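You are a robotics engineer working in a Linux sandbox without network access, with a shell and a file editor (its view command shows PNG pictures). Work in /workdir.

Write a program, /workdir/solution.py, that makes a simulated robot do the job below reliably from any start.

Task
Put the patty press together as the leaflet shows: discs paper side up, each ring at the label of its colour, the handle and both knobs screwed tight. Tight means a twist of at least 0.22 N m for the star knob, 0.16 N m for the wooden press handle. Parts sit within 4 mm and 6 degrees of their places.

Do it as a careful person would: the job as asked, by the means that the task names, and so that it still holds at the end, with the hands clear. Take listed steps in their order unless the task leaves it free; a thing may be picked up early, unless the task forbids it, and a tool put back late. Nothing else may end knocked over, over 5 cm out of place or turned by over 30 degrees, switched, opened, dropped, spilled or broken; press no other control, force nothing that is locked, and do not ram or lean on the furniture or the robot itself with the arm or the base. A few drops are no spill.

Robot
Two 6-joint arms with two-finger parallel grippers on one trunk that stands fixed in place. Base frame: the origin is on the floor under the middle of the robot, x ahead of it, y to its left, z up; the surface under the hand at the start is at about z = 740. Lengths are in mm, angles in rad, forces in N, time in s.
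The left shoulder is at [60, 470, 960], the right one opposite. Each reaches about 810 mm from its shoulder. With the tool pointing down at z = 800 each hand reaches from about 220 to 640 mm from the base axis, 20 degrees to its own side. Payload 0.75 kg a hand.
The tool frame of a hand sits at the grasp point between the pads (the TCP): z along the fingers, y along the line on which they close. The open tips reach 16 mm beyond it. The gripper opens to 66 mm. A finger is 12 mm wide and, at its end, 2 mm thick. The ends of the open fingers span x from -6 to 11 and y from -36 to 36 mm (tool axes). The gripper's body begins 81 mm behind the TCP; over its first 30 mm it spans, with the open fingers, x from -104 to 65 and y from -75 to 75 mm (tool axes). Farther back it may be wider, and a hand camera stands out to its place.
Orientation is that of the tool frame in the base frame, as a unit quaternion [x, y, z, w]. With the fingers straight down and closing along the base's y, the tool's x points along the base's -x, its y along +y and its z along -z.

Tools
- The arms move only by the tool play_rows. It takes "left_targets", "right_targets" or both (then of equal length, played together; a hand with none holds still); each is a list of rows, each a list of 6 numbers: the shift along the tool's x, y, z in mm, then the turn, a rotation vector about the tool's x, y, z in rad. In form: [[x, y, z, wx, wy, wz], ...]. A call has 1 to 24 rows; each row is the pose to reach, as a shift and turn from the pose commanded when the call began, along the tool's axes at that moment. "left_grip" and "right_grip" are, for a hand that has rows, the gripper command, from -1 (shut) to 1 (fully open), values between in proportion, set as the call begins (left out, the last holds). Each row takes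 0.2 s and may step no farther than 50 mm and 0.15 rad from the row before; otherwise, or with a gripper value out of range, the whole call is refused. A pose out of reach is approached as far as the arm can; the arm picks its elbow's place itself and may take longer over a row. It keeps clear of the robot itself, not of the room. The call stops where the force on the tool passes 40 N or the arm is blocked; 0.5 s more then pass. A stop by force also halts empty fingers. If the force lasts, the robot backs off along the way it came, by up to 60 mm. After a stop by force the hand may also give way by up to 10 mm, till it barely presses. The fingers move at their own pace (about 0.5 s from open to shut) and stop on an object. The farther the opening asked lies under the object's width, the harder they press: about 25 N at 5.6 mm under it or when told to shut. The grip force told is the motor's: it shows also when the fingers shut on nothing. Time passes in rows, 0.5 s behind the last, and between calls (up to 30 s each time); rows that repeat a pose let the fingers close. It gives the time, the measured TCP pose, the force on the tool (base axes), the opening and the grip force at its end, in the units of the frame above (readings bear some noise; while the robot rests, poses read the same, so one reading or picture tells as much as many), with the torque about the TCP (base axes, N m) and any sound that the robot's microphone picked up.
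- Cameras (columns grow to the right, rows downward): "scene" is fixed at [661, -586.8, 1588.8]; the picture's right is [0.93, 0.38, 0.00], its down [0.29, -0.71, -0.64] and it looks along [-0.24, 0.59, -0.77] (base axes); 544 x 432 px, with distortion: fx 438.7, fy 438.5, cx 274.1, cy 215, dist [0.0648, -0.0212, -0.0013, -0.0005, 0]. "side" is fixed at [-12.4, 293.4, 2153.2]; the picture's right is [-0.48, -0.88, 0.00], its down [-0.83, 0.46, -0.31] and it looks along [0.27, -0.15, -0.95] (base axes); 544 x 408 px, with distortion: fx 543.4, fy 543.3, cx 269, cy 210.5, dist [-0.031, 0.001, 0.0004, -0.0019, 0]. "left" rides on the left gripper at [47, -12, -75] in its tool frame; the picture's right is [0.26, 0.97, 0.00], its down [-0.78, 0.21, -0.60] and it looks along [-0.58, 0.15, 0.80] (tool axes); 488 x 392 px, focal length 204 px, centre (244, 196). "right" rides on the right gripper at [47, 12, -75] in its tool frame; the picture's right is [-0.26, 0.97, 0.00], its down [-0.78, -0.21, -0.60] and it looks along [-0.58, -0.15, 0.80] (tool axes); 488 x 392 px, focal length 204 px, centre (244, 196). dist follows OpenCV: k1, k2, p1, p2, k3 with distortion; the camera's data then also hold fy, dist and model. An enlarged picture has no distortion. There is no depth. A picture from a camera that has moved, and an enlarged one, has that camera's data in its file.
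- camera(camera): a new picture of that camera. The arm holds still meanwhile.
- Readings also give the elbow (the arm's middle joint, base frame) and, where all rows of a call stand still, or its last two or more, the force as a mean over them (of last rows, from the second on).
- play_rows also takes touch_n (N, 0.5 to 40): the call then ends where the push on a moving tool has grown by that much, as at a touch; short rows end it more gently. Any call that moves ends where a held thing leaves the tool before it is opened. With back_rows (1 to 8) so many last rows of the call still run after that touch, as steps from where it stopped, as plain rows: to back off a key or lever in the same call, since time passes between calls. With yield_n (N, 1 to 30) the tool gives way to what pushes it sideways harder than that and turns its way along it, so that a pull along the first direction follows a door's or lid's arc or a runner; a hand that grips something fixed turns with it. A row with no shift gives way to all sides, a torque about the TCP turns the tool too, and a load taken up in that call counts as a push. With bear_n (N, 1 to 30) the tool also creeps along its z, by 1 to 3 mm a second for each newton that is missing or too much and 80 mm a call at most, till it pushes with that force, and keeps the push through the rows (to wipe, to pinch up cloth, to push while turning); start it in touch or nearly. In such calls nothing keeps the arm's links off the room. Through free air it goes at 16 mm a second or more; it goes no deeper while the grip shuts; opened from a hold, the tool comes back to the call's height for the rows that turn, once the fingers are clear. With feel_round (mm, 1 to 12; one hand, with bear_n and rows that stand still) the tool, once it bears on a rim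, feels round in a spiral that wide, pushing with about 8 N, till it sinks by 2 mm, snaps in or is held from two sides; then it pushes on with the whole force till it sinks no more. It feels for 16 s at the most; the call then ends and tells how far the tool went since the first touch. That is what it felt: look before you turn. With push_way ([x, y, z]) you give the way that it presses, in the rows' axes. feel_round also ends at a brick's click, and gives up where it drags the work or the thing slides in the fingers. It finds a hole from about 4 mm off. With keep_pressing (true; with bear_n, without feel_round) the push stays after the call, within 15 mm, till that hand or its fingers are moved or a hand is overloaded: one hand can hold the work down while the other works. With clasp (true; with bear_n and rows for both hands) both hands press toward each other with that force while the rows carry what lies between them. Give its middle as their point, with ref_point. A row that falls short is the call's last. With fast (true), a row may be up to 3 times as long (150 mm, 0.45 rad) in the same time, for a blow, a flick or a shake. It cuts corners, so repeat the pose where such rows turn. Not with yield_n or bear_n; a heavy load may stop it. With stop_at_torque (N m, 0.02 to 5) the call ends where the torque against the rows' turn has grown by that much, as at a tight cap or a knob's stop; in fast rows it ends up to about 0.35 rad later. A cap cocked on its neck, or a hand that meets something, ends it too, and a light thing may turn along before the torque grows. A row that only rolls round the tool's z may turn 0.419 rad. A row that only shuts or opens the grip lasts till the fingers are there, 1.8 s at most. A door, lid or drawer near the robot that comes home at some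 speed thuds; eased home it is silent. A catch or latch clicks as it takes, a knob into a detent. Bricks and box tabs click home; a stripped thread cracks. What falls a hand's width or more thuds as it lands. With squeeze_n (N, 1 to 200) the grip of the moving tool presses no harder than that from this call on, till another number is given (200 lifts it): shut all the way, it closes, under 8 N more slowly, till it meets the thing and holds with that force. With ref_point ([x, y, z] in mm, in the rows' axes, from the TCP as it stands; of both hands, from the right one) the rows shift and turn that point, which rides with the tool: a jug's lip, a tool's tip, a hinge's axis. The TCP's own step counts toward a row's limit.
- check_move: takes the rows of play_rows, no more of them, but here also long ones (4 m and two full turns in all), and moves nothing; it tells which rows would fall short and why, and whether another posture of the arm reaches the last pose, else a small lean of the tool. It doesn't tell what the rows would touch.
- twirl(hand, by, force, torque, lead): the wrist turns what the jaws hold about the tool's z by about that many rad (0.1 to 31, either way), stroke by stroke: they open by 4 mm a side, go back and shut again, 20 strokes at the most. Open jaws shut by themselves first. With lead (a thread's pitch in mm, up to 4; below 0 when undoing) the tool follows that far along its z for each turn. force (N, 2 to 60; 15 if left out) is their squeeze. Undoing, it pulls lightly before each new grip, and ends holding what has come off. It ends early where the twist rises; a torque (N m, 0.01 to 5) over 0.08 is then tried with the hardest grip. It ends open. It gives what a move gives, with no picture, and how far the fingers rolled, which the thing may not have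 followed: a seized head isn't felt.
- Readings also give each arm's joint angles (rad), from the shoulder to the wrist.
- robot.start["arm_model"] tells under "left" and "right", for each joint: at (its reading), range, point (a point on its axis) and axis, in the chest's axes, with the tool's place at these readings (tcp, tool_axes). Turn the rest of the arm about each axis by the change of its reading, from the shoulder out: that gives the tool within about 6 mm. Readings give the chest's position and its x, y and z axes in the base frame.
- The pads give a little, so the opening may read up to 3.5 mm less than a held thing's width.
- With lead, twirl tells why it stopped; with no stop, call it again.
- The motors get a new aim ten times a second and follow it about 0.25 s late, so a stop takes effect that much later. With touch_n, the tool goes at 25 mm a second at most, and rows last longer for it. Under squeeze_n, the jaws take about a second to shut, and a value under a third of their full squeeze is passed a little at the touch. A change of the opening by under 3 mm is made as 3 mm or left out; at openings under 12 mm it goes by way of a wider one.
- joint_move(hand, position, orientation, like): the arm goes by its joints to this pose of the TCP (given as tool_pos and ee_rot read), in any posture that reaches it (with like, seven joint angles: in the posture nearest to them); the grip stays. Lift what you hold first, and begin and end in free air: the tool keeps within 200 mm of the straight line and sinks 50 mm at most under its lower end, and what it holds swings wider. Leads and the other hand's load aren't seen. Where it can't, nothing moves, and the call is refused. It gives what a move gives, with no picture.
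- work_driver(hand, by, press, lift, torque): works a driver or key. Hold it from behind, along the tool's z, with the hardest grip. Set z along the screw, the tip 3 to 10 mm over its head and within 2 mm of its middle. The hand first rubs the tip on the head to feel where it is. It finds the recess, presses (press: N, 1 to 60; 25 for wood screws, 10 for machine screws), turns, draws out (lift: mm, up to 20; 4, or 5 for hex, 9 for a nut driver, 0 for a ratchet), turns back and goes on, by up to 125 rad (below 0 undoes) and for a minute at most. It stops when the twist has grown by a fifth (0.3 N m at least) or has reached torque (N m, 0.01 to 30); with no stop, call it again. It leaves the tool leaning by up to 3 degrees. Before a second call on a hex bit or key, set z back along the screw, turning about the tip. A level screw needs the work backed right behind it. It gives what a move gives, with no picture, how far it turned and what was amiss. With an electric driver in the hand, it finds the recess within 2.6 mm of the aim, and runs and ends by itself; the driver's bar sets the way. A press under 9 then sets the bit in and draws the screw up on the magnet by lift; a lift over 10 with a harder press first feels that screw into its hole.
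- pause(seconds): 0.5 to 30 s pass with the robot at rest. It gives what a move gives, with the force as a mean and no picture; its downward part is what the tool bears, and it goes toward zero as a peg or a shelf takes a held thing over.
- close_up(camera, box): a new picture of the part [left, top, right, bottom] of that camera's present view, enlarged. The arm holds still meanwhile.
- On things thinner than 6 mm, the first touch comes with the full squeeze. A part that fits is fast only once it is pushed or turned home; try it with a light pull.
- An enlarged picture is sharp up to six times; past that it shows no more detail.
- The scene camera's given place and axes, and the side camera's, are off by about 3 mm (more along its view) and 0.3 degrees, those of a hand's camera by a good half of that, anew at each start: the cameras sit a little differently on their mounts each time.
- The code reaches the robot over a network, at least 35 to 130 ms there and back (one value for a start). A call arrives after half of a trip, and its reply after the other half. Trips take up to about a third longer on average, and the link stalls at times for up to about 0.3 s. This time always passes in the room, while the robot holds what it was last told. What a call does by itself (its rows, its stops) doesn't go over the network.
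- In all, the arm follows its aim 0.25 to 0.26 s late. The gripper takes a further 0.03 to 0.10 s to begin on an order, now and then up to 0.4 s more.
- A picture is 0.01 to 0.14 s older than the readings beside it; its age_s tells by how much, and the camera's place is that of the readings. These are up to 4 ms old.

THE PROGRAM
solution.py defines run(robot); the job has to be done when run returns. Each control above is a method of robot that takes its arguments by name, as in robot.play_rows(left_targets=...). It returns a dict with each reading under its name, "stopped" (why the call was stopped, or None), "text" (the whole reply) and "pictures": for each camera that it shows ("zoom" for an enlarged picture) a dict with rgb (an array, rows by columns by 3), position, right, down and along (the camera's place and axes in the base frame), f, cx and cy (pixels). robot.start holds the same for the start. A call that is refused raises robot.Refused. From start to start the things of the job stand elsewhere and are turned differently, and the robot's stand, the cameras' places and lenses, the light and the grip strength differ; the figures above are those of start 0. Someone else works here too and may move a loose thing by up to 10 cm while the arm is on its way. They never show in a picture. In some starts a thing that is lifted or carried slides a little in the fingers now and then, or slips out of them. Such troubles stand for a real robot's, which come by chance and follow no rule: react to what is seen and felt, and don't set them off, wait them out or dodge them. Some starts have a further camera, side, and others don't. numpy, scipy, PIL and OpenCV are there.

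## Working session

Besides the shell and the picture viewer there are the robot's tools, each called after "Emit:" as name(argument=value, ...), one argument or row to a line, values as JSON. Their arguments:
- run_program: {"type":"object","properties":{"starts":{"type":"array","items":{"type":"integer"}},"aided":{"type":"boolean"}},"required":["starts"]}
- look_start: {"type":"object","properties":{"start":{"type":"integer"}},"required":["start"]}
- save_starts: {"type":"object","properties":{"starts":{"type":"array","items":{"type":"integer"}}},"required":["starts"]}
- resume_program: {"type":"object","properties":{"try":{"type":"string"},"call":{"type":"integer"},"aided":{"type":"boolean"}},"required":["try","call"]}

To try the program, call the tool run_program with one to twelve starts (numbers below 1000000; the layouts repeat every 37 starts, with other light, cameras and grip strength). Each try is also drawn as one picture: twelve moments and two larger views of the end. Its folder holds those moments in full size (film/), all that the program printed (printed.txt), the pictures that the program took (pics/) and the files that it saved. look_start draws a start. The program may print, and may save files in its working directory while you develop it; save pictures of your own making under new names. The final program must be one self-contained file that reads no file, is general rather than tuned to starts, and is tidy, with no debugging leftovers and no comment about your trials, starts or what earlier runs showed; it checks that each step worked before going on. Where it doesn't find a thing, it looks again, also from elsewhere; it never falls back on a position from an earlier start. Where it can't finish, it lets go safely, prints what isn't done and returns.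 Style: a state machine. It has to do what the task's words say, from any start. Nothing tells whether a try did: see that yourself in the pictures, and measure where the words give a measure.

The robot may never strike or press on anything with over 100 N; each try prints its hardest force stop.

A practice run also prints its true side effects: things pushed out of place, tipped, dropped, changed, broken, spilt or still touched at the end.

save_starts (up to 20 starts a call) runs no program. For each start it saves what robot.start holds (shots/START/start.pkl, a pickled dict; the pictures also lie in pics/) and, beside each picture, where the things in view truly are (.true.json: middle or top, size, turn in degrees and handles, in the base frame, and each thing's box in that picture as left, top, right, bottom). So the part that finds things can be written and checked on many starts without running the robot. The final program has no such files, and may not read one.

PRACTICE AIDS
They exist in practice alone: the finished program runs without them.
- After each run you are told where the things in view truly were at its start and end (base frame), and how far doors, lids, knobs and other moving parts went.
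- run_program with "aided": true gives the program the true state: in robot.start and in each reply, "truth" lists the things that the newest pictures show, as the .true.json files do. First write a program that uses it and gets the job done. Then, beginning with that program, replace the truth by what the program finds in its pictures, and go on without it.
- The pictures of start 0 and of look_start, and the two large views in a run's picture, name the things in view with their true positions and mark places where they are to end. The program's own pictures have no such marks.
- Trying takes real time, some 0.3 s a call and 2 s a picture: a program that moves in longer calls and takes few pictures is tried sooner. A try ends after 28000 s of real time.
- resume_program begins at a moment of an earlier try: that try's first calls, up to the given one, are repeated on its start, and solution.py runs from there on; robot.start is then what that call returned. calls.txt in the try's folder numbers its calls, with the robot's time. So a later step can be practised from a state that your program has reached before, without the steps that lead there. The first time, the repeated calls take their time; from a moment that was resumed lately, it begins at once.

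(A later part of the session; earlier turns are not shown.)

View /workdir/runs/030_start19/film.png

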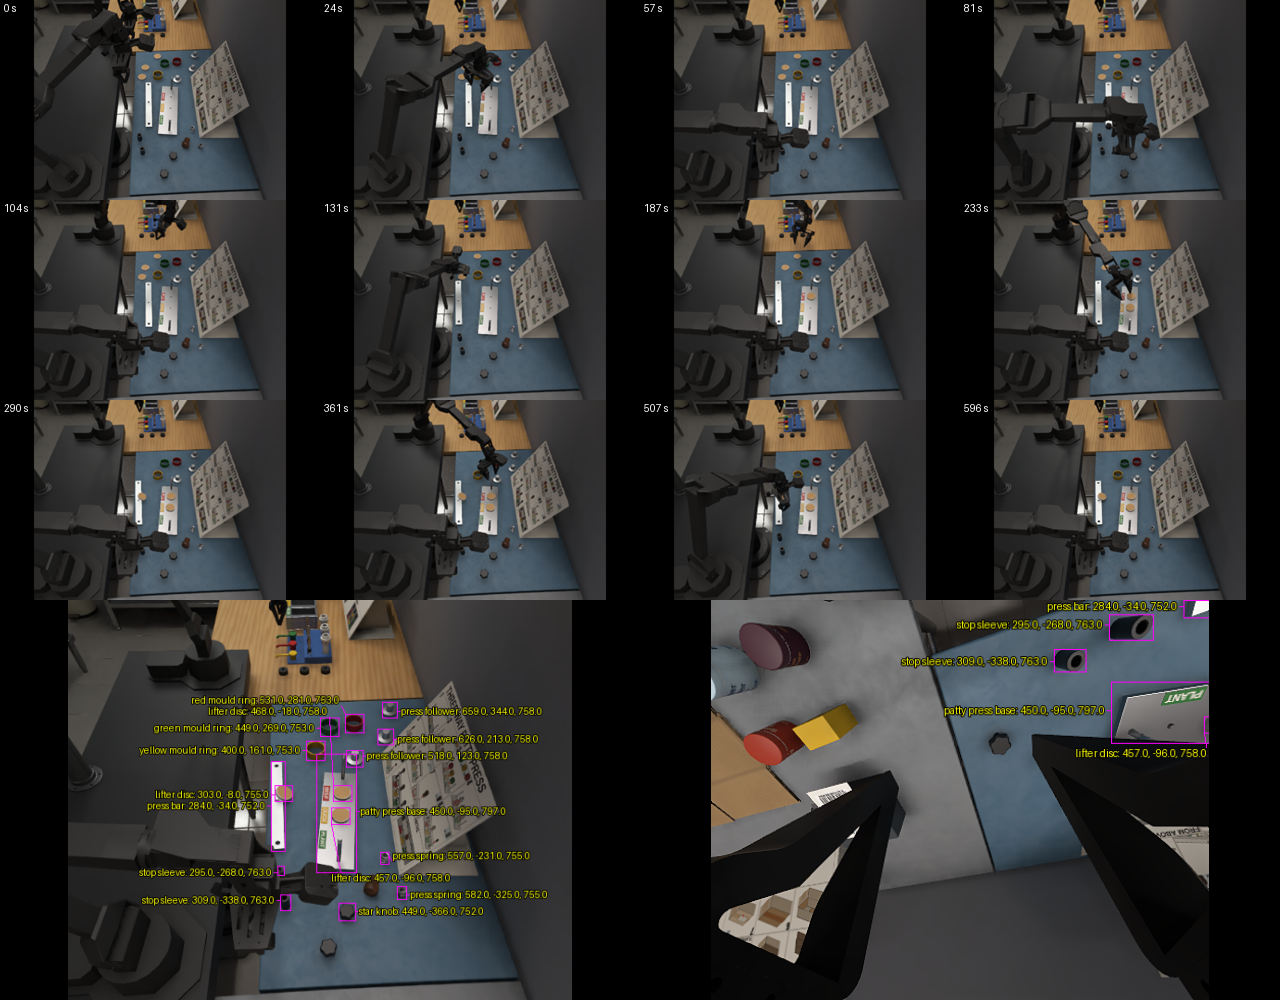

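```bash
cd /workdir && wc -l src/*.py && cat src/j_job.py
```

```text
   113 src/a_geom.py
   113 src/b_shapes.py
   177 src/c_fit.py
   196 src/d_parts.py
    56 src/e_kin.py
   318 src/f_hand.py
   133 src/g_find.py
   324 src/h_world.py
   300 src/i_plan.py
   494 src/j_job.py
  2224 total


# ---------------------------------------------------------------------------
# The job
# ---------------------------------------------------------------------------

class State(Enum):
    SURVEY = auto()     # look over the table with both hands' cameras
    CHOOSE = auto()     # take the leaflet's next step and plan a move for it
    SEARCH = auto()     # look for a missing part from other places
    APPROACH = auto()   # go over the part and see that it is still there
    GRASP = auto()
    CARRY = auto()
    INSERT = auto()
    SET_DOWN = auto()   # put the part on the table, for the other hand or another grip
    SCREW = auto()
    VERIFY = auto()     # see that the part sits in its place
    RECOVER = auto()    # get clear after trouble
    INSPECT = auto()    # see how the press stands after trouble
    FINISH = auto()     # let go, draw back and tell what isn't done
    END = auto()


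PARK = (310, 480, 1020, 0, 0)
LOOKOUTS = ((360, 170, 960, -15, 18), (400, 120, 960, -42, -5), (420, 270, 970, -20, -18), (380, 400, 970, 0, -22))
MORE_LOOKOUTS = ((380, 90, 960, -55, 40), (330, 260, 1000, -25, 25), (380, 300, 1020, -10, 5))
NUDGES = ((0, 0), (0, 0), (1.3, 0), (-1.3, 0), (0, 1.3), (0, -1.3))     # aims for the tries to put a part in
PITCH, STOP_TWIST = 1.5, 0.35
MOST = {"troubles": 8, "moves": 14, "searches": 2}                      # in one step


def station(hand, x, y, z, yaw, lean):
    """A pose that is given for the left hand, mirrored for the right one."""
    sign = 1 if hand.side == "left" else -1
    return pose((x, sign * y, z), pointing(sign * yaw * DEG, lean * DEG))


class Job:
    def __init__(self, robot):
        self.robot, self.calibration = robot, Calibration()
        self.hands = [Hand(robot, side, self.calibration) for side in ("right", "left")]
        self.world = World(self.calibration)
        self.hand = self.hands[0]                       # the one at work; the other is parked
        self.slot = self.thing = self.move = None       # the step, its part and the plan for it
        self.held = None                                # the part's pose in tool axes while it is held
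        self.doubt = False                              # whether the press may not be as it is thought to be
        self.spent = Counter()                          # in this step, of what MOST limits

    def run(self):
        state = State.SURVEY
        while state is not State.END:
            try:
                state = getattr(self, state.name.lower())()
            except (Trouble, self.robot.Refused) as trouble:
                print(f"{state.name.lower()} ({self.slot.name if self.slot else 'start'}): {trouble}")
                self.spent["troubles"] += 1
                if state is State.FINISH:
                    return
                hopeless = self.slot is None or self.spent["troubles"] > MOST["troubles"] + 2
                state = State.FINISH if hopeless else State.RECOVER

    # -- Moving ------------------------------------------------------------

    def outline(self):
        """Points of the working hand and what it holds, in tool axes."""
        load = [] if self.held is None else [apply(self.held, self.thing.kind.skin)]
        return np.vstack([GRIPPER_BODY, finger_skin(self.hand.width), *load])

    def travel(self, target):
        self.hand.follow(route(self.hand, target, self.world.room(), self.outline()))

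    def work_with(self, hand):
        if hand is not self.hand:
            self.travel(station(self.hand, *PARK))
            self.hand = hand

    def holds(self):
        return self.held is not None and self.thing.kind.fills(self.hand.width)

    def take_hold(self, kind):
        self.hand.grip(0)
        self.hand.relax()
        if not kind.fills(self.hand.width):
            raise Trouble(f"the fingers haven't got the {kind.name}")

    def let_go(self):
        """Opens the fingers and goes up to where the camera looks down on the part."""
        hand = self.hand
        hand.grip(np.clip(hand.width + 13, 30, OPEN))
        self.held = None
        hand.glide(*hover_over(hand.T, self.world.room(), self.outline()))

    def lift_out(self, height):
        """Raises the held part to a height over its place's entry, if it is lower."""
        gap = self.world.place_of(self.slot, self.slot.entry + height)[2, 3] - (self.hand.T @ self.held)[2, 3]
        if gap > 1:
            self.hand.rise(gap)

    def goal(self, height):
        """The pose that the held part is to have at a height over where it first meets its place."""
        if self.move.spot is not None:
            return shifted(self.move.spot, height * UP)
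        return self.world.place_of(self.slot, self.slot.entry + height)

    def tool_for(self, goal):
        """The planned pose of the tool, corrected so that the held part comes to lie at goal."""
        R = self.move.put.tool[:3, :3]
        R = rot(swing(R @ self.held[:3, 2], goal[:3, 2])) @ R
        if self.thing.kind is BAR:
            R = rot(wrap(2 * (heading(goal[:, 0]) - heading(R @ self.held[:3, 0]))) / 2 * UP) @ R
        return pose(goal[:3, 3] - R @ self.held[:3, 3], R)

    # -- Looking -----------------------------------------------------------

    def load(self):
        """What the hand holds, as something that hides other things."""
        return [] if self.held is None else [(self.thing.kind.shape, self.hand.T @ self.held, 2.0)]

    def look_round(self, fallen=False):
        """Takes a wide picture and notes what it shows of the base and the loose parts."""
        hand, picture = self.hand, self.hand.look()
        self.world.track_base(hand, [picture], self.load())
        if self.held is not None:
            picture.cover(apply(hand.T @ self.held, self.thing.kind.skin))
        self.world.scan(hand, picture, fallen)

    def see_base(self, pictures=None):
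        """Measures where the base is, from a wide picture and any enlarged ones; False if it is hidden."""
        hand, world = self.hand, self.world
        pictures = pictures or [hand.look()]
        sight = world.track_base(hand, pictures, self.load())
        if sight is not Sight.MISSED:
            return sight is Sight.SEEN
        self.calibration.loosen_base(5, 0.03)
        if world.track_base(hand, pictures[:1], self.load()) is Sight.SEEN or world.find_base(hand, pictures[0]):
            return True
        self.doubt = True
        raise Trouble("the base isn't where it was")

    def locate(self, kind, T, own, slot=None):
        """A part's pose from an enlarged picture; own is the covariance of where it was thought to be."""
        hand, others = self.hand, self.world.occluders(slot)
        for reach, astray in ((8, 0), (30, 8)):
            prior = self.calibration.expect(hand, T, own + scatter(astray, 0, 0, 0), slot is not None)
            fit = search([hand.look_closely(kind, T, 1.5 * reach)], kind.shape, prior, others, reach, kind.yaws)
            if fit.support >= kind.sure and fit.count >= 25:
                return self.calibration.learn(hand, prior, fit, slot is not None)
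        raise Trouble(f"the {kind.name} isn't seen where it should be")

    def see_held(self, target=()):
        """Measures how the part sits in the fingers; returns the picture, which also shows the target's points."""
        hand, kind = self.hand, self.thing.kind
        if not self.holds():
            raise Trouble(f"the {kind.name} isn't in the fingers")
        picture = hand.look_at(np.vstack([apply(self.held, kind.skin), *(apply(inv(hand.T), p) for p in target)]), 18)
        others = [(shape, inv(hand.T) @ T, margin) for shape, T, margin in self.world.occluders()]
        fit = search([picture], kind.shape, between_pads(kind, self.held), others, 5, kind.yaws)
        if fit.support < kind.sure + 0.2:
            slid = find_slid(picture, kind, self.held, others)
            fit = slid if slid.support > max(fit.support + 0.1, kind.sure) and slid.count > fit.count else fit
        if fit.support > 0.45:
            self.held = fit.T
        elif self.move.spot is None:
            raise Trouble(f"the {kind.name} isn't made out in the fingers")
        return hand.placed(picture)

    def line_up(self, height):
        """Brings the held part to a height over its place and measures both from there."""
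        hand, kind = self.hand, self.thing.kind
        for _ in range(3):
            self.check_hold()
            hand.come_down_to(self.tool_for(self.goal(height)))
            close = self.see_held([apply(self.goal(-8), kind.skin[kind.skin[:, 2] < 1])])
            pictures = [hand.look(), close]
            self.see_base(pictures)
            if kind is HANDLE:
                self.world.track_stud(hand, pictures, self.load())
            miss = hand.miss(self.tool_for(self.goal(height)), self.held[:3, 3])
            if norm(miss[:2]) < 4 and norm(miss[3:]) < 0.05:
                return

    def check_hold(self):
        """Sees to it that a part that has slid in the fingers can still be put in."""
        slot, tool = self.slot, self.tool_for(self.world.place_of(self.slot))
        if (apart(tool, self.move.put.tool) > (8, 0.12)).any() and np.isinf(
                cost_of(self.hand, slot.kind, tool, self.world.room(), slot.entry - slot.seat + 12)):
            raise Trouble(f"the {slot.kind.name} has slid too far in the fingers")

    # -- States ------------------------------------------------------------

    def survey(self):
        """Goes round the lookouts till the base is found, which calibrates the arms, and then again to take stock."""
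        world = self.world
        for hand in self.hands:
            hand.relax()
            hand.sweep_to(station(hand, *PARK), width=OPEN)
        for lookouts in (LOOKOUTS, LOOKOUTS, MORE_LOOKOUTS, LOOKOUTS + MORE_LOOKOUTS):
            calibrated = world.has_base
            for hand in self.hands:
                for lookout in lookouts:
                    hand.sweep_to(station(hand, *lookout))
                    hand.measured = hand.measured or hand.find_mount()
                    picture = hand.look()
                    if world.has_base:
                        world.track_base(hand, [picture])
                    else:
                        world.find_base(hand, picture)
                    if calibrated:
                        world.ground.take_in(picture)
                        world.leaflet.take_in(picture)
                        world.scan(hand, picture)
                hand.sweep_to(station(hand, *PARK))
            if world.leaflet.T is not None:
                return State.CHOOSE
        raise Trouble("the base or the leaflet isn't found")

    def choose(self):
        world = self.world
        slot = self.slot if self.doubt else next((slot for slot in world.slots if not slot.done), None)
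        if slot is None:
            return State.FINISH
        if slot is not self.slot:
            self.slot, self.spent = slot, Counter()
            for hand in self.hands:
                hand.failures.clear()
        if self.spent["troubles"] > MOST["troubles"] or self.spent["moves"] > MOST["moves"]:
            return State.FINISH
        if self.doubt:
            return State.INSPECT
        self.spent["moves"] += 1
        if slot.filled:
            return State.SCREW
        for thing in world.things if self.spent["moves"] < 4 else ():
            move = Move() if thing.kind is slot.kind else plan_clearing(world, self.hands, thing)
            if np.isfinite(move.cost):
                self.move, self.thing = move, thing
                return State.APPROACH
        things = [thing for thing in world.things if thing.kind is slot.kind]
        things = [thing for thing in things if thing.home is not None] or things
        plans = [(plan_move(world, self.hands, thing, slot), thing) for thing in things]
        move, thing = min(plans, key=lambda plan: plan[0].cost, default=(Move(), None))
        if np.isinf(move.cost) or (slot.kind in world.missing() and not self.spent["searches"]):
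            return State.SEARCH if self.spent["searches"] < MOST["searches"] else State.FINISH
        self.move, self.thing = move, thing
        return State.APPROACH

    def search(self):
        world, kind = self.world, self.slot.kind
        self.spent["searches"] += 1
        known = sum(thing.kind is kind for thing in world.things)
        low, high = world.ground.outline.min(0), world.ground.outline.max(0)
        points = [np.array([x, y, TABLE]) for x in np.linspace(low[0] + 50, high[0] - 130, 3)
                  for y in np.linspace(low[1] + 60, high[1] - 60, 6)]
        while points:
            point = points.pop(np.argmin([norm(point - self.hand.T[:3, 3]) for point in points]))
            hand = min(self.hands, key=lambda h: norm(point - h.link.shoulder))
            views = viewpoints(hand, point, world.room())
            if views:
                self.work_with(hand)
                self.travel(views[min(len(views), self.spent["searches"]) - 1])
                self.look_round(fallen=True)
            if sum(thing.kind is kind for thing in world.things) > known:
                self.spent["searches"] = 0
                break
        return State.CHOOSE

    def approach(self):
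        pick, thing = self.move.pick, self.thing
        self.work_with(pick.hand)
        self.hand.grip(opening(thing.kind))
        planned = thing.middle
        self.travel(hover_over(pick.tool, self.world.room(), self.outline())[1])
        self.look_round(fallen=not thing.stands)
        if thing not in self.world.things or norm(thing.middle - planned) > 10:
            return State.CHOOSE
        pick.follow(thing.kind, thing.T)
        if np.isinf(cost_of(self.hand, thing.kind, pick.tool, self.world.room(thing), 30, 2)):
            return State.CHOOSE
        return State.GRASP

    def grasp(self):
        hand, thing, kind, pick = self.hand, self.thing, self.thing.kind, self.move.pick
        pad, loose = pad_of(kind), 0.004 if thing.stands and thing.home is None else 0.03
        gap = apply(thing.T, kind.skin)[:, 2].max() + 7 - apply(pick.tool, fingers(kind))[:, 2].min()
        for _ in range(3):
            hand.come_down_to(shifted(pick.tool, gap * UP))
            thing.T = self.locate(kind, resting(thing), scatter(4, 100 * loose, loose, 0.2))
            pick.follow(kind, resting(thing))
            miss = hand.miss(pick.tool, pad)
            if norm(miss[:2]) < 4 and norm(miss[3:]) < 0.06:
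                break
        if hand.lower(pick.tool, pad, 4.0) > 3:
            raise Trouble("the fingers don't get down beside the " + kind.name)
        self.take_hold(kind)
        self.world.things.remove(thing)
        self.held = between_pads(kind, inv(hand.T) @ thing.T).T
        hand.rise(32)
        if thing.home is not None:
            self.lift_out(18)
        self.see_held()
        return State.CARRY

    def carry(self):
        if self.move.spot is not None:
            self.travel(self.tool_for(self.goal(70)))
            self.see_held()
            self.look_round()
            return State.SET_DOWN
        hand, room, across = self.hand, self.world.room(), self.calibration.base[:3, 1]
        over = self.tool_for(self.goal(70 if self.slot.entry < 50 else 40))
        beside = [shifted(over, way * np.sign(across[0]) * across + 10 * UP) for way in (-65, 65)]
        beside = [T for T in beside if hand.link.slack(hand.angles_for(T)) > 0.03
                  and room.clearance(apply(T, self.outline())) >= 8]
        for T in beside + [over] if self.thing.kind is HANDLE else [over] + beside:
            self.travel(T)
            self.see_held()
            if self.see_base():
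                if T is not over:
                    self.travel(self.tool_for(self.goal(70 if self.slot.entry < 50 else 40)))
                return State.INSERT
        raise Trouble("the base is hidden from the camera")

    def insert(self):
        hand, slot, kind = self.hand, self.slot, self.thing.kind
        depth = 4 if slot.twist else slot.entry - slot.seat
        for nudge in NUDGES:
            self.line_up(10)
            foot, mouth = self.held[:3, 3], self.goal(-min(depth, 5)) @ pose((*nudge, 0))
            above = hand.lower(self.tool_for(mouth), foot, 2.0, yaw_arm=POST_X * (kind is BAR))
            if above < DOWN and depth > 5:
                above = hand.lower(self.tool_for(self.goal(-depth)), foot, min(10.0, depth / 4), 6.0, guided=True)
            self.calibration.loosen_base(0.5, 0.003)
            hand.relax()
            if above < DOWN:
                break
            self.lift_out(18)
            self.see_held()
        else:
            raise Trouble(f"the {kind.name} doesn't go in")
        if not self.holds():
            raise Trouble(f"the {kind.name} isn't in the fingers")
        slot.height = slot.entry - 5 if slot.twist else slot.seat
        if slot.twist:
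            hand.circle(hand.T, foot, -40 * DEG, 1.5)
        self.let_go()
        return State.SCREW if slot.twist else State.VERIFY

    def set_down(self):
        hand, kind = self.hand, self.thing.kind
        hand.come_down_to(self.tool_for(self.goal(14)))
        self.see_held()
        hand.lower(self.tool_for(self.goal(-1)), self.held[:3, 3], 2.5)
        hand.relax()
        self.thing = Thing(kind, resting(Thing(kind, hand.T @ self.held)))
        self.world.things.append(self.thing)
        self.let_go()
        return State.CHOOSE

    def screw(self):
        """Turns the part down stroke by stroke, till it is at its seat and takes more twist than is asked."""
        slot, kind, world = self.slot, self.slot.kind, self.world
        room, pad = world.room(), pad_of(kind)
        plans = [plan_strokes(hand, kind, world.place_of(slot), room) for hand in self.hands]
        strokes = min(plans, key=lambda plan: plan.cost + (plan.hand is not self.hand))
        if np.isinf(strokes.cost):
            raise Trouble(f"no hand can turn the {kind.name}")
        self.work_with(hand := strokes.hand)
        hand.grip(opening(kind))
        T = world.place_of(slot, slot.height)
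        self.travel(hover_over(upright(T[:3, 3], strokes.first) @ grasp(kind, strokes.lean), room, self.outline(), 45)[1])
        heights, running, firm, at = [], [], 0, None
        while firm < 2:
            self.see_base()
            T = self.locate(kind, T, scatter(0.6, 1.5 if heights else 4, 0.01, 0.3), slot)
            heights.append(T[2, 3] - self.calibration.base[2, 3])
            slot.height = float(np.clip(heights[-1], slot.seat, slot.entry))
            seated = heights[-1] < slot.seat + 2
            if norm(T[:2, 3] - world.place_of(slot)[:2, 3]) > 3:
                raise Trouble(f"the {kind.name} isn't on its thread")
            if descent(heights, 6 if seated else 10) < 0.5:
                if seated:
                    break       # the fingers slip at their full grip, which takes more twist than is asked
                hand.failures[strokes.lean] += 1
                raise Trouble(f"the {kind.name} doesn't go down on its thread")
            back = (strokes.first - heading(T[:, 0]) + 8 * DEG) % (60 * DEG) - 8 * DEG if kind is KNOB else 0.0
            start, span = strokes.first - back, strokes.span - back
            tool = upright(world.place_of(slot, slot.height)[:3, 3], start) @ grasp(kind, strokes.lean)
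            if at is None:
                hand.come_down_to(shifted(tool, 6 * UP))
            else:
                turn = (start - at + 0.5) % (2 * math.pi) - 0.5
                hand.circle(turned(tool, -turn * UP, apply(tool, pad)), pad, turn, -4, 0.125)
            hand.lower(tool, pad, 2.5)
            press = 4.0 if descent(heights, 3) < 0.4 and not seated else 1.5
            gently = heights[-1] < slot.seat + 0.7 + PITCH * span / (2 * math.pi)
            turn, twist = self.stroke(min(span, 1.14), press, 0.05) if gently else self.stroke(span, press, 0.11)
            if seated:
                firm = firm + 1 if twist - np.median(running or [STOP_TWIST]) > slot.twist else 0
            elif np.isfinite(twist):
                running.append(twist)
            hand.grip(opening(kind))
            at, T = start - turn, T @ upright((0, 0, -PITCH * turn / (2 * math.pi)), -turn)
        slot.tight = True
        self.let_go()
        return State.VERIFY

    def stroke(self, span, press, step):
        """Takes the part and turns it clockwise; returns the angle and the last twist, infinite at a firm stop."""
        hand, kind = self.hand, self.slot.kind
        self.take_hold(kind)
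        begin = hand.T
        try:
            twist = hand.circle(begin, pad_of(kind), -span, press + PITCH * span / (2 * math.pi), step,
                                stop_at_torque=STOP_TWIST)
        except Stopped as stop:
            if "torque" not in str(stop):
                raise
            twist = math.inf
        self.calibration.loosen_base(0.5, 0.003)
        return (heading(begin[:, 1]) - heading(hand.T[:, 1]) + 0.3) % (2 * math.pi) - 0.3, twist

    def verify(self):
        slot, world = self.slot, self.world
        self.see_base()
        T = self.locate(slot.kind, world.place_of(slot), scatter(1.5, 2, 0.03, 0.02 if slot.kind is BAR else 0.3), slot)
        if world.height_in(slot, T) is None:
            raise Trouble(f"the {slot.kind.name} doesn't sit in its place")
        return State.CHOOSE

    def recover(self):
        """Takes a held part back to where it was picked up; else gets clear and looks round."""
        hand, world, thing = self.hand, self.world, self.thing
        hand.relax()
        if self.move is not None and not self.slot.filled:
            hand.failures[self.move.pick.lean] += 1
        if self.holds() and not self.slot.filled:
            if self.move.spot is None:
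                self.lift_out(18)
            self.move = plan_return(world, thing, self.move.pick)
            return State.CARRY
        self.doubt = self.doubt or self.held is not None or self.slot.filled
        if self.doubt:
            self.calibration.loosen_base(6, 0.04)
        self.let_go()
        if thing in world.things:
            world.things.remove(thing)
            self.doubt = self.doubt or thing.home is not None
        self.look_round(fallen=True)
        return State.CHOOSE

    def inspect(self):
        """Looks down on the step's place, for the base and for a part that lies in that place or askew on it."""
        slot, world, room = self.slot, self.world, self.world.room()
        place = world.place_of(slot)[:3, 3]
        views = [(hand, tool) for hand in sorted(self.hands, key=lambda hand: hand is not self.hand)
                 for tool in viewpoints(hand, place, room)[:4]]
        for hand, tool in views[self.spent["inspections"] % 2::2][:3]:
            self.work_with(hand)
            self.travel(tool)
            self.spent["inspections"] += 1
            T = world.find_on_press(hand, slot) if self.see_base() else None
            if T is not None:
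                slot.height = world.height_in(slot, T)
                if not slot.filled:
                    slot.tight = False
                    world.things.append(Thing(slot.kind, T, home=self.thing.table_pose))
                break
            self.look_round(fallen=True)
            if not slot.filled and slot.kind not in world.missing():
                break
        self.doubt = False
        return State.CHOOSE

    def finish(self):
        hand, undone = self.hand, [slot.name for slot in self.world.slots if not slot.done]
        print("Not done: " + ", ".join(undone) if undone else "The press is put together.")
        if self.slot is None:
            return State.END
        if self.holds():
            hand.lower(shifted(hand.T, (TABLE - hand.T[2, 3]) * UP), self.held[:3, 3], 5.0, guided=True)
            hand.relax()
        if hand.squeeze > 2 or self.held is not None:
            self.let_go()
        self.travel(station(hand, *PARK))
        return State.END


def descent(heights, strokes):
    """How far a part has gone down in so many last strokes; infinite if there were fewer."""
    return heights[-1 - strokes] - heights[-1] if len(heights) > strokes else math.inf


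def run(robot):
    Job(robot).run()
```

```bash
cd /workdir && cat src/h_world.py src/g_find.py
```

```text
# ---------------------------------------------------------------------------
# What is known of the table
# ---------------------------------------------------------------------------

@dataclass(eq=False)
class Thing:
    """A loose part."""
    kind: Kind
    T: np.ndarray
    merit: float = 1.0          # how well it was seen
    home: np.ndarray = None     # for a part that lies askew on the press, its former pose on the table

    @property
    def middle(self):
        return apply(self.T, (0, 0, self.kind.height / 2))

    @property
    def stands(self):
        return self.T[2, 2] > 0.9

    @property
    def table_pose(self):
        return resting(self) if self.home is None else self.home

    def overlaps(self, other):
        a, b = (thing.T @ pose((0, 0, thing.kind.height / 2)) for thing in (self, other))
        spines = [apply(T, np.linspace(-140, 140, 29)[:, None] * EX * (thing.kind is BAR))[:, :2]
                  for T, thing in ((a, self), (b, other))]
        return norm(spines[0][:, None] - spines[1], axis=2).min() < max(0.8 * (self.kind.radius + other.kind.radius), 22)


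def lying(kind):
    """The pose of a part on its side at the origin, for those that can lie."""
    rise = 8.5 * DEG if kind is HANDLE else 0.0
    height = 16.3 if kind is HANDLE else kind.radius
    return pose((0, 0, TABLE + height), rot((math.pi / 2 - rise) * EY)) @ pose((0, 0, -kind.height / 2))


def resting(thing):
    """The nearest pose in which a part rests."""
    kind, T = thing.kind, thing.T
    if thing.home is not None:
        return T
    if thing.stands:
        return upright((*T[:2, 3], TABLE), heading(T[:, 0]))
    return upright((*thing.middle[:2], 0), heading(T[:, 2])) @ lying(kind)


def rests(kind, fallen):
    """Ways in which a part may be met with: pose, turns about the vertical, height of its plainest edges."""
    yaws = {BAR: np.arange(0, 180, 3) * DEG, KNOB: KNOB.yaws}.get(kind, (0.0,))
    standing = (pose((0, 0, TABLE)), yaws, TABLE + kind.rim)
    on_side = (lying(kind), np.arange(0, 360 if kind is HANDLE else 180, 15) * DEG, TABLE + kind.radius)
    if kind is HANDLE:
        return [on_side, standing]
    return [standing, on_side] if fallen and kind in (SLEEVE, SPRING) else [standing]


def on_table(picture, thing):
    """Whether the picture has the part's colour on it and the bare table round it."""
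    kind, T = thing.kind, thing.T
    colour = np.median(colours_at(picture, kind.skin, kind.shape, T), axis=0)
    if not all(low < value < high for value, (low, high) in zip(colour, kind.looks)):
        return False
    shadow = apply(T, kind.skin)[:, :2]
    ways = np.array([level(angle)[:2] for angle in np.arange(0, 360, 10) * DEG])
    fringe = np.c_[shadow[(shadow @ ways.T).argmax(0)] + 7 * ways, np.full(len(ways), TABLE)]
    if kind is BAR:
        fringe = apply(T, [(x, y, 0) for x in range(-150, 151, 15) for y in (-24, 24)])
    return is_table(colours_at(picture, apply(inv(T), fringe), kind.shape, T)).mean() > 0.42


def sightings(picture, kinds, fallen):
    """The parts of these kinds that a wide picture shows on the table, best first."""
    found = []
    for kind in kinds:
        coarse = 2.0 if kind is BAR else 1.0
        for rest, yaws, height in rests(kind, fallen):
            starts = guesses(picture, kind.far, rest, yaws, height, 30, coarse, 0.2)
            for T in [T for T in starts if on_table(picture, Thing(kind, T))][:6]:
                fit = refine([picture], kind.far, Fit(T, scatter(3, 2, 0.01, 0.08)), None, (), 4 * coarse)
                sharp = picture.f / norm(fit.T[:3, 3] - picture.place[:3, 3])
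                thing = Thing(kind, fit.T, fit.support ** 3 * fit.shown * math.sqrt(sharp))
                if fit.support > 0.75 and fit.shown > 0.5 and on_table(picture, thing):
                    found.append(thing)
    return sorted(found, key=lambda thing: -thing.merit)


@dataclass(eq=False)
class Slot:
    """A place in the press. Heights are those of the part's foot over the plate."""
    name: str
    kind: Kind
    x: float
    entry: float            # where the part first meets what takes it
    seat: float             # where it ends
    twist: float = 0.0      # N m from which it is tight, if it is screwed
    height: float = None    # where the part is; None while the place is empty
    aside: tuple = (0, 0)   # how far the place lies from its middle, for the play of the bar
    tight: bool = False

    @property
    def filled(self):
        return self.height is not None

    @property
    def done(self):
        return self.filled and (self.tight or not self.twist)


def leaflet_steps():
    pins = [(f"at the {colour} label", x) for colour, x in LABEL_X.items()]
    posts = [("on the red side's post", -POST_X), ("on the green side's post", POST_X)]
    return ([Slot("disc " + where, DISC, x, PIN_TOP, 0) for where, x in pins]
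            + [Slot(kind.name, kind, LABEL_X[colour], 9, 0) for colour, kind in RINGS.items()]
            + [Slot("follower " + where, FOLLOWER, x, 26, 9) for where, x in pins]
            + [Slot("sleeve " + where, SLEEVE, x, POST_TOP, 0) for where, x in posts]
            + [Slot("bar", BAR, 0, POST_TOP, 46), Slot("handle", HANDLE, 0, 70, 57.5, 0.16)]
            + [Slot("spring " + where, SPRING, x, POST_TOP, 58) for where, x in posts]
            + [Slot("knob " + where, KNOB, x, POST_TOP, 88, 0.22) for where, x in posts])


class Room:
    """A map of how high things stand, in several copies that are widened by growing margins."""

    CELL, MARGINS = 2.0, np.array([2, 4, 8, 14, 22])
    STAND_FRONT, STAND_TOP, NEIGHBOURS = 184.0, 840.0, 105.0

    def __init__(self, clouds, outline):
        self.size = ((REGION[1] - REGION[0]) / self.CELL).astype(int)
        heights = np.full(self.size, TABLE, np.float32)
        points = np.vstack(clouds)
        np.maximum.at(heights, self.cells(points), points[:, 2])
        x, y = (low + self.CELL * np.arange(count) for low, count in zip(REGION[0], self.size))
        heights[x < self.STAND_FRONT] = self.STAND_TOP
        heights[:, (y < outline[:, 1].min() - self.NEIGHBOURS) | (y > outline[:, 1].max() + self.NEIGHBOURS)] = TABLE + 130
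        self.maps = np.array([cv2.dilate(heights, cv2.getStructuringElement(cv2.MORPH_ELLIPSE, (m + 1, m + 1)))
                              for m in self.MARGINS.tolist()])

    def cells(self, points):
        return tuple(np.clip(np.round((points[:, :2] - REGION[0]) / self.CELL).astype(int), 0, self.size - 1).T)

    def clearance(self, points, upward=1.0):
        """The widest margin that all points keep: sideways, and by the share `upward` also above things."""
        rows, columns = self.cells(points)
        free = (points[:, 2] >= self.maps[:, rows, columns] + upward * self.MARGINS[:, None]).all(1)
        return int((self.MARGINS * free).max())


class Sight(Enum):
    SEEN = auto()
    HIDDEN = auto()     # too little of the thing's place is in view
    MISSED = auto()     # the place is in view, but the thing isn't


class World:
    def __init__(self, calibration):
        self.calibration, self.leaflet, self.ground = calibration, Leaflet(), Ground()
        self.things, self.slots, self.has_base = [], leaflet_steps(), False

    def place_of(self, slot, height=None):
        return self.calibration.base @ pose(np.r_[slot.aside, slot.seat if height is None else height] + slot.x * EX)

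    def assembled(self, without=None):
        return [(slot.kind, self.place_of(slot, slot.height)) for slot in self.slots
                if slot.filled and slot is not without]

    def occluders(self, without=None):
        return [(POSTS, self.calibration.base, -0.3)] + [(kind.shape, T, 1.0) for kind, T in self.assembled(without)]

    def wanted(self):
        """The kinds of the parts that aren't in the press yet, one entry for each part."""
        return [slot.kind for slot in self.slots if not slot.filled]

    def missing(self):
        wanted = self.wanted()
        return [kind for kind in dict.fromkeys(wanted) if sum(t.kind is kind for t in self.things) < wanted.count(kind)]

    def room_of(self, solids):
        clouds = [apply(T, kind.skin) for kind, T in [(BASE, self.calibration.base), *solids]]
        return Room(clouds + [apply(self.leaflet.T, Leaflet.SKIN)], self.ground.outline)

    def room(self, without=None):
        return self.room_of(self.assembled() + [(thing.kind, thing.T) for thing in self.things if thing is not without])

    def later_room(self, kind):
        """The room as it will be at the last step for a kind of part, without the loose parts."""
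        last = max(k for k, slot in enumerate(self.slots) if slot.kind is kind)
        return self.room_of([(slot.kind, self.place_of(slot)) for slot in self.slots[:last]])

    def find_base(self, hand, picture):
        """Looks for the base all over a wide picture; True if it is found."""
        fits, back, yaws = [], inv(self.calibration.base), np.arange(0, 360, 4) * DEG
        for guess in guesses(picture, BASE.shape, pose((0, 0, TABLE + PLATE)), yaws, TABLE + PLATE, 8, 2.2, 0.15):
            for T in (guess, guess @ upright((0, -16, 0), math.pi)):
                others = [(shape, T @ back @ place, margin) for shape, place, margin in self.occluders()]
                prior = self.calibration.expect(hand, T, scatter(8, 0.2, 0.001, 0.06))
                fits.append(refine([picture], BASE.shape, prior, None, others, 10))
        best = max(fits, key=lambda fit: fit.support * fit.count, default=None)
        if best is None or best.support < 0.72 or best.count < 100:
            return False
        self.calibration.put_base(best.T, 10, 0.05)
        self.has_base = True
        return self.track_base(hand, [picture]) is Sight.SEEN

    def track_base(self, hand, pictures, others=()):
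        """Corrects the calibration by the base, if the pictures show it near where it is expected."""
        prior = self.calibration.expect(hand, self.calibration.base, scatter(0.01, 0.2, 0.001, 0.0001), True)
        others, camera = self.occluders() + list(others), pictures[0].place
        if np.trace(prior.spread[3:, 3:]) > 0.03 ** 2:
            starts = [turned(prior.T, roll * DEG * camera[:3, 2], camera[:3, 3]) for roll in (-6, -3, 0, 3, 6)]
            fit, least = search(pictures, BASE.shape, prior, others, 30, starts=starts), 50
        else:
            fit, least = search(pictures, BASE.shape, prior, others, 10), 20
        if fit.support < (0.7 if fit.count > 80 else 0.88) or fit.count < least:
            return Sight.MISSED if fit.count > 100 * fit.support else Sight.HIDDEN
        self.calibration.learn(hand, prior, fit, True)
        for picture in pictures:
            hand.placed(picture)
        return Sight.SEEN

    def track_stud(self, hand, pictures, others):
        """Measures where the bar holds its stud, for the handle."""
        bar, handle = (slot for slot in self.slots if slot.kind in (BAR, HANDLE))
        prior = self.calibration.expect(hand, self.place_of(bar), scatter(0.7, 0.3, 0.003, 0.005), True)
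        fit = search(pictures, BAR.shape, prior, self.occluders(bar) + others, 5)
        if fit.support > 0.75 and fit.count > 40:
            T = self.calibration.learn(hand, prior, fit, True)
            bar.aside = handle.aside = np.clip(apply(inv(self.calibration.base), T[:3, 3])[:2], -2, 2)

    def find_on_press(self, hand, slot):
        """The pose of a slot's part, if an enlarged picture shows it in or near its place."""
        kind, others = slot.kind, self.occluders(slot)
        heights = np.linspace(slot.seat, slot.entry, 2 + int(slot.entry - slot.seat) // 14)
        places = [self.place_of(slot, height) for height in heights]
        picture = hand.placed(hand.look_at(np.vstack([apply(inv(hand.T) @ T, kind.skin) for T in places]), 45))
        fits = [search([picture], kind.shape, Fit(T, scatter(1.5, 3, 0.02, 0.3)), others, 6, kind.yaws) for T in places]
        best = max(fits, key=lambda fit: fit.support)
        tilts = np.array([(0, 0, 0), (1, 0, 0), (-1, 0, 0), (0, 1, 0), (0, -1, 0)]) * (0.06 if kind is BAR else 0.2)
        for T in sweep(picture, kind.shape, [T @ pose(R=rot(tilt)) for T in places for tilt in tilts],
                       40 * picture.f / WIDE_F, others, 8):
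            fit = search([picture], kind.shape, Fit(T, scatter(4, 6, 0.15, 0.3)), others, 4, kind.yaws)
            if fit.support > best.support + 0.08 and fit.count > 50:
                best = fit
        return best.T if best.support > kind.sure and best.count > 25 else None

    def height_in(self, slot, T):
        """The height at which a part at T sits in a slot; None if it doesn't."""
        off = inv(self.place_of(slot)) @ T
        highest = slot.entry - slot.seat - 1 if slot.twist else 3.2
        if norm(off[:2, 3]) > 3.2 or off[2, 3] > highest or off[2, 2] < math.cos(5.5 * DEG):
            return None
        return slot.seat + max(0.0, off[2, 3]) * (slot.twist > 0)

    def mask(self, picture):
        """Masks the press and the leaflet."""
        base = self.calibration.base
        picture.cover(apply(base, BASE.skin[BASE.skin[:, 2] <= 0]))
        for sign in (-1, 1):
            picture.cover(apply(base, [(sign * POST_X + x, y, z) for x in (-6, 6) for y in (-6, 6) for z in (0, POST_TOP)]))
        for kind, T in self.assembled():
            picture.cover(apply(T, kind.skin))
        if self.leaflet.T is not None:
            picture.cover(apply(self.leaflet.T, Leaflet.SHAPE.edges(None)[:, :3]))

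    def may_be(self, thing):
        """Whether there is room on the table for a part where it seems to be."""
        return not self.leaflet.covers(thing.middle) and (
            thing.stands or thing.kind is HANDLE or self.ground.depth(thing.middle) > 4)

    def scan(self, hand, picture, fallen=False):
        """Brings the list of loose parts up to date with a wide picture that the hand has just taken."""
        self.mask(picture)
        self.things = [thing for thing in self.things if not is_gone(picture, thing) and self.may_be(thing)]
        seen, met = list(filter(self.may_be, sightings(picture, dict.fromkeys(self.wanted()), fallen))), []
        for new in seen:
            if any(new.overlaps(thing) for thing in met):
                continue
            met.append(new)
            known = [thing for thing in self.things if thing.overlaps(new)]
            if len(known) == 1 and known[0].kind is new.kind and known[0].stands == new.stands:
                if new.merit > 0.8 * known[0].merit or norm(new.middle - known[0].middle) > 15:
                    known[0].T, known[0].merit = resting(new), new.merit
                continue
            new = confirmed(hand, new, [rival for rival in seen if rival.overlaps(new)])
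            if new is not None:
                self.things = [thing for thing in self.things if not thing.overlaps(new)] + [new]


def is_gone(picture, thing):
    """Whether a picture has the bare table where a part was."""
    if picture.shows(picture.project(apply(thing.T, thing.kind.skin))).mean() < 0.8:
        return False
    colours = colours_at(picture, thing.kind.skin, thing.kind.shape, thing.T)
    return (is_table(colours) & (colours[:, 0] > -0.35)).mean() > 0.85


def confirmed(hand, thing, rivals):
    """The one of some overlapping sightings that an enlarged picture bears out, if any."""
    picture = hand.look_closely(thing.kind, thing.T)
    fits = [(search([picture], rival.kind.shape, Fit(rival.T, scatter(4, 3, 0.015, 0.15)), (), 4, rival.kind.yaws),
             rival) for rival in rivals[:4]]
    fit, best = max(fits, key=lambda pair: pair[0].support * pair[0].shown ** 0.5 / pair[1].kind.sure)
    if min(fit.support, fit.weakest + 0.1) < (0.85 if best.kind is BAR else best.kind.sure):
        return None
    return Thing(best.kind, resting(Thing(best.kind, fit.T)), best.merit)


def between_pads(kind, held):
    """What is known of a held part's pose in tool axes: the pads keep it in their middle."""
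    M = lever(-kind.grip * held[:3, 2])
    return Fit(shifted(held, -apply(held, kind.grip * UP)[1] * EY),
               M @ np.diag(np.square([1.2, 0.15 if kind is BAR else 0.6, 1.2, 0.03, 0.03, 0.03])) @ M.T)


def find_slid(picture, kind, held, others):
    """The best fit of a part that may have slid and swung between the pads; all in tool axes."""
    pad, sliding = np.array([2.0, 0, 9]), np.diag(np.square([4, 0.5, 4, 0.02, 0.12, 0.02]))
    swung = [turned(held, angle * DEG * EY, pad) for angle in range(-40, 41, 8)]
    starts = [shifted(T, depth * UP) for T in swung for depth in (-5, 0, 6)]
    fits = [refine([picture], kind.shape, Fit(T, sliding), None, others, 10)
            for T in sweep(picture, kind.shape, starts, 18 * picture.f / WIDE_F, others, 6)]
    return max(fits, key=lambda fit: fit.count, default=Fit(held, sliding))

# ---------------------------------------------------------------------------
# Finding things in pictures
# ---------------------------------------------------------------------------

class Chart:
    """The directions of a picture's edges, laid flat on a level plane."""

    def __init__(self, picture, height, coarse=1.0):
        eye = picture.place[:3, 3]
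        self.cell = coarse * (eye[2] - height) / 190
        reach = 1.7 * (eye[2] - height)
        self.origin = np.maximum(eye[:2] - reach, REGION[0])
        xs, ys = map(np.arange, self.origin, np.minimum(eye[:2] + reach, REGION[1]), [self.cell] * 2)
        pixels = picture.project(np.stack(np.broadcast_arrays(xs, ys[:, None], height), -1))
        flat = picture.sample(pixels, cv2.GaussianBlur(picture.smooth, (0, 0), 0.4 * coarse))
        dx, dy = (cv2.Sobel(flat, cv2.CV_32F, *d, scale=0.125) for d in ((1, 0), (0, 1)))
        share = picture.shows(pixels, 2) / ((dx * dx + dy * dy).sum(2) + 25)
        self.fields = [cv2.GaussianBlur((f.sum(2) * share).astype(np.float32), (0, 0), 0.6)
                       for f in (dx * dx - dy * dy, 2 * dx * dy)]

    def match(self, points, tangents):
        """How well edge points, given from a middle, fit at each cell."""
        cells = np.round(points[:, :2] / self.cell).astype(int)
        half = np.abs(cells).max(0)
        angle = 2 * np.arctan2(tangents[:, 0], -tangents[:, 1])
        score = 0
        for field, part in zip(self.fields, (np.cos(angle), np.sin(angle))):
            kernel = np.zeros(2 * half[::-1] + 1, np.float32)
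            np.add.at(kernel, tuple((cells + half).T[::-1]), part / len(cells))
            score = score + cv2.filter2D(field, -1, kernel, borderType=cv2.BORDER_CONSTANT)
        return score


chart_of = functools.lru_cache(maxsize=12)(Chart)


def guesses(picture, shape, rest, yaws, height, most, coarse, least):
    """Poses, rest shifted and turned by one of yaws, at which the edges near a height seem to be in the picture."""
    eye = apply(inv(rest), rest[:3, 3] + 3000 * UP)
    rows = shape.edges(eye)
    rows = rows[~shape.hides(rows[:, :3], eye) & (np.abs(apply(rest, rows[:, :3])[:, 2] - height) < 5)]
    chart = chart_of(picture, height, coarse)
    poses = [upright((0, 0, 0), yaw) @ rest for yaw in yaws]
    scores = np.array([chart.match(apply(T, rows[:, :3]), rows[:, 3:6] @ T[:3, :3].T) for T in poses])
    best = scores.max(0)
    window = np.ones((2 * round(8 / chart.cell) + 1,) * 2)
    peaks = sorted(np.argwhere((best > least) & (best >= cv2.dilate(best, window))), key=lambda p: -best[tuple(p)])
    return [shifted(poses[scores[:, row, column].argmax()], (*(chart.origin + chart.cell * np.array([column, row])), 0))
            for row, column in peaks[:most]]


def search(pictures, shape, prior, others, reach, yaws=(0.0,), starts=None):
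    """The best fit within about reach pixels of the unenlarged picture; the prior may be off by any of yaws."""
    spun = [prior.T @ upright((0, 0, 0), yaw) for yaw in yaws]
    starts = [prior.T] + sweep(pictures[0], shape, starts or spun, reach * pictures[0].f / WIDE_F, others, 3 + len(yaws) // 2)
    return max((refine(pictures, shape, Fit(min(spun, key=lambda P: apart(P, T)[1]), prior.spread), T, others, 8.0)
                for T in starts), key=lambda fit: fit.count)


def colours_in(picture, pixels):
    """Brightness, warmth and greenness against the table's, for an array of rows of pixels."""
    red, green, blue = np.log((picture.sample(pixels) + 4) / picture.table).transpose(2, 0, 1)
    return np.stack([(red + green + blue) / 3, red - blue, green - (red + blue) / 2], -1)


def colours_at(picture, points, shape, T):
    """The colours at a shape's points, as far as they are in view."""
    pixels = picture.project(apply(T, points[~shape.hides(points, apply(inv(T), picture.place[:3, 3]))]))
    pixels = pixels[picture.shows(pixels)]
    return colours_in(picture, pixels[None])[0] if len(pixels) else np.full((1, 3), np.nan)


def is_table(colours):
    return (np.abs(colours) < (0.55, 0.13, 0.07)).all(-1)


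class Leaflet:
    """The leaflet on its stand, found by votes for its pale margin."""

    SHAPE, SLANT, DEPTH = leaflet_shape(), pose((0, 0, TABLE + 5), rot(29.6 * DEG * EY)), 294
    FRONT = Shape().box((-4, -220, 0), (-4, 220, 305)).skin(4.0)
    SKIN = np.vstack([FRONT, apply(inv(SLANT) @ upright((DEPTH, 0, 0), math.pi) @ SLANT, FRONT)])
    PLACES = np.stack(np.meshgrid(np.arange(440, 800, 8.0), np.arange(-360, 261, 12.0), 0.0), -1).reshape(-1, 3)
    YAWS = np.arange(-21, 22, 3) * DEG

    def __init__(self):
        self.votes, self.pictures, self.T = np.zeros((len(self.YAWS), len(self.PLACES))), [], None

    def take_in(self, picture):
        red, _, blue = np.log(picture.smooth + 4).transpose(2, 0, 1)
        pale = 2 * red - blue
        rows = self.SHAPE.edges(None)[::3]
        for votes, yaw in zip(self.votes, self.YAWS):
            inner, outer = (picture.project(apply(upright((0, 0, 0), yaw) @ self.SLANT, rows[:, :3] + step * rows[:, 6:9])
                                            + self.PLACES[:, None]) for step in (-7, 9))
            rise = np.clip(picture.sample(inner, pale) - picture.sample(outer, pale), -0.35, 0.35)
            votes += (rise * (picture.shows(inner) & picture.shows(outer))).sum(1)
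        self.pictures.append(picture)
        yaw, place = np.unravel_index(self.votes.argmax(), self.votes.shape)
        T = upright(self.PLACES[place], self.YAWS[yaw]) @ self.SLANT
        fit = refine(self.pictures, self.SHAPE, Fit(T, scatter(8, 2, 0.015, 0.04)))
        self.T = fit.T if self.votes.max() > 17 else None

    def covers(self, point):
        if self.T is None:
            return False
        x, y, _ = apply(self.SLANT @ inv(self.T), point)
        return 0 < x < self.DEPTH and abs(y) < 205


class Ground:
    """The outline of the blue table top."""

    CELL = 6.0
    POINTS = np.stack(np.meshgrid(*map(np.arange, *REGION, (CELL, CELL)), TABLE, indexing="ij"), -1)[:, :, 0]

    def __init__(self):
        self.blue, self.outline = np.zeros(self.POINTS.shape[:2], np.uint8), None

    def take_in(self, picture):
        eye, pixels = picture.place[:3, 3], picture.project(self.POINTS)
        near = norm(self.POINTS - eye, axis=-1) < 1.9 * (eye[2] - TABLE)
        self.blue |= near & picture.shows(pixels) & is_table(colours_in(picture, pixels))
        _, labels, stats, _ = cv2.connectedComponentsWithStats(cv2.morphologyEx(self.blue, cv2.MORPH_OPEN, np.ones((4, 4))))
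        areas = np.r_[0, stats[1:, cv2.CC_STAT_AREA]]
        points = self.POINTS[areas[labels] > areas.max() / 6]
        if len(points):
            self.outline = cv2.convexHull(points[:, :2].astype(np.float32))[:, 0]

    def depth(self, point):
        """How far a point lies within the table's edge."""
        return cv2.pointPolygonTest(self.outline, (float(point[0]), float(point[1])), True)
```

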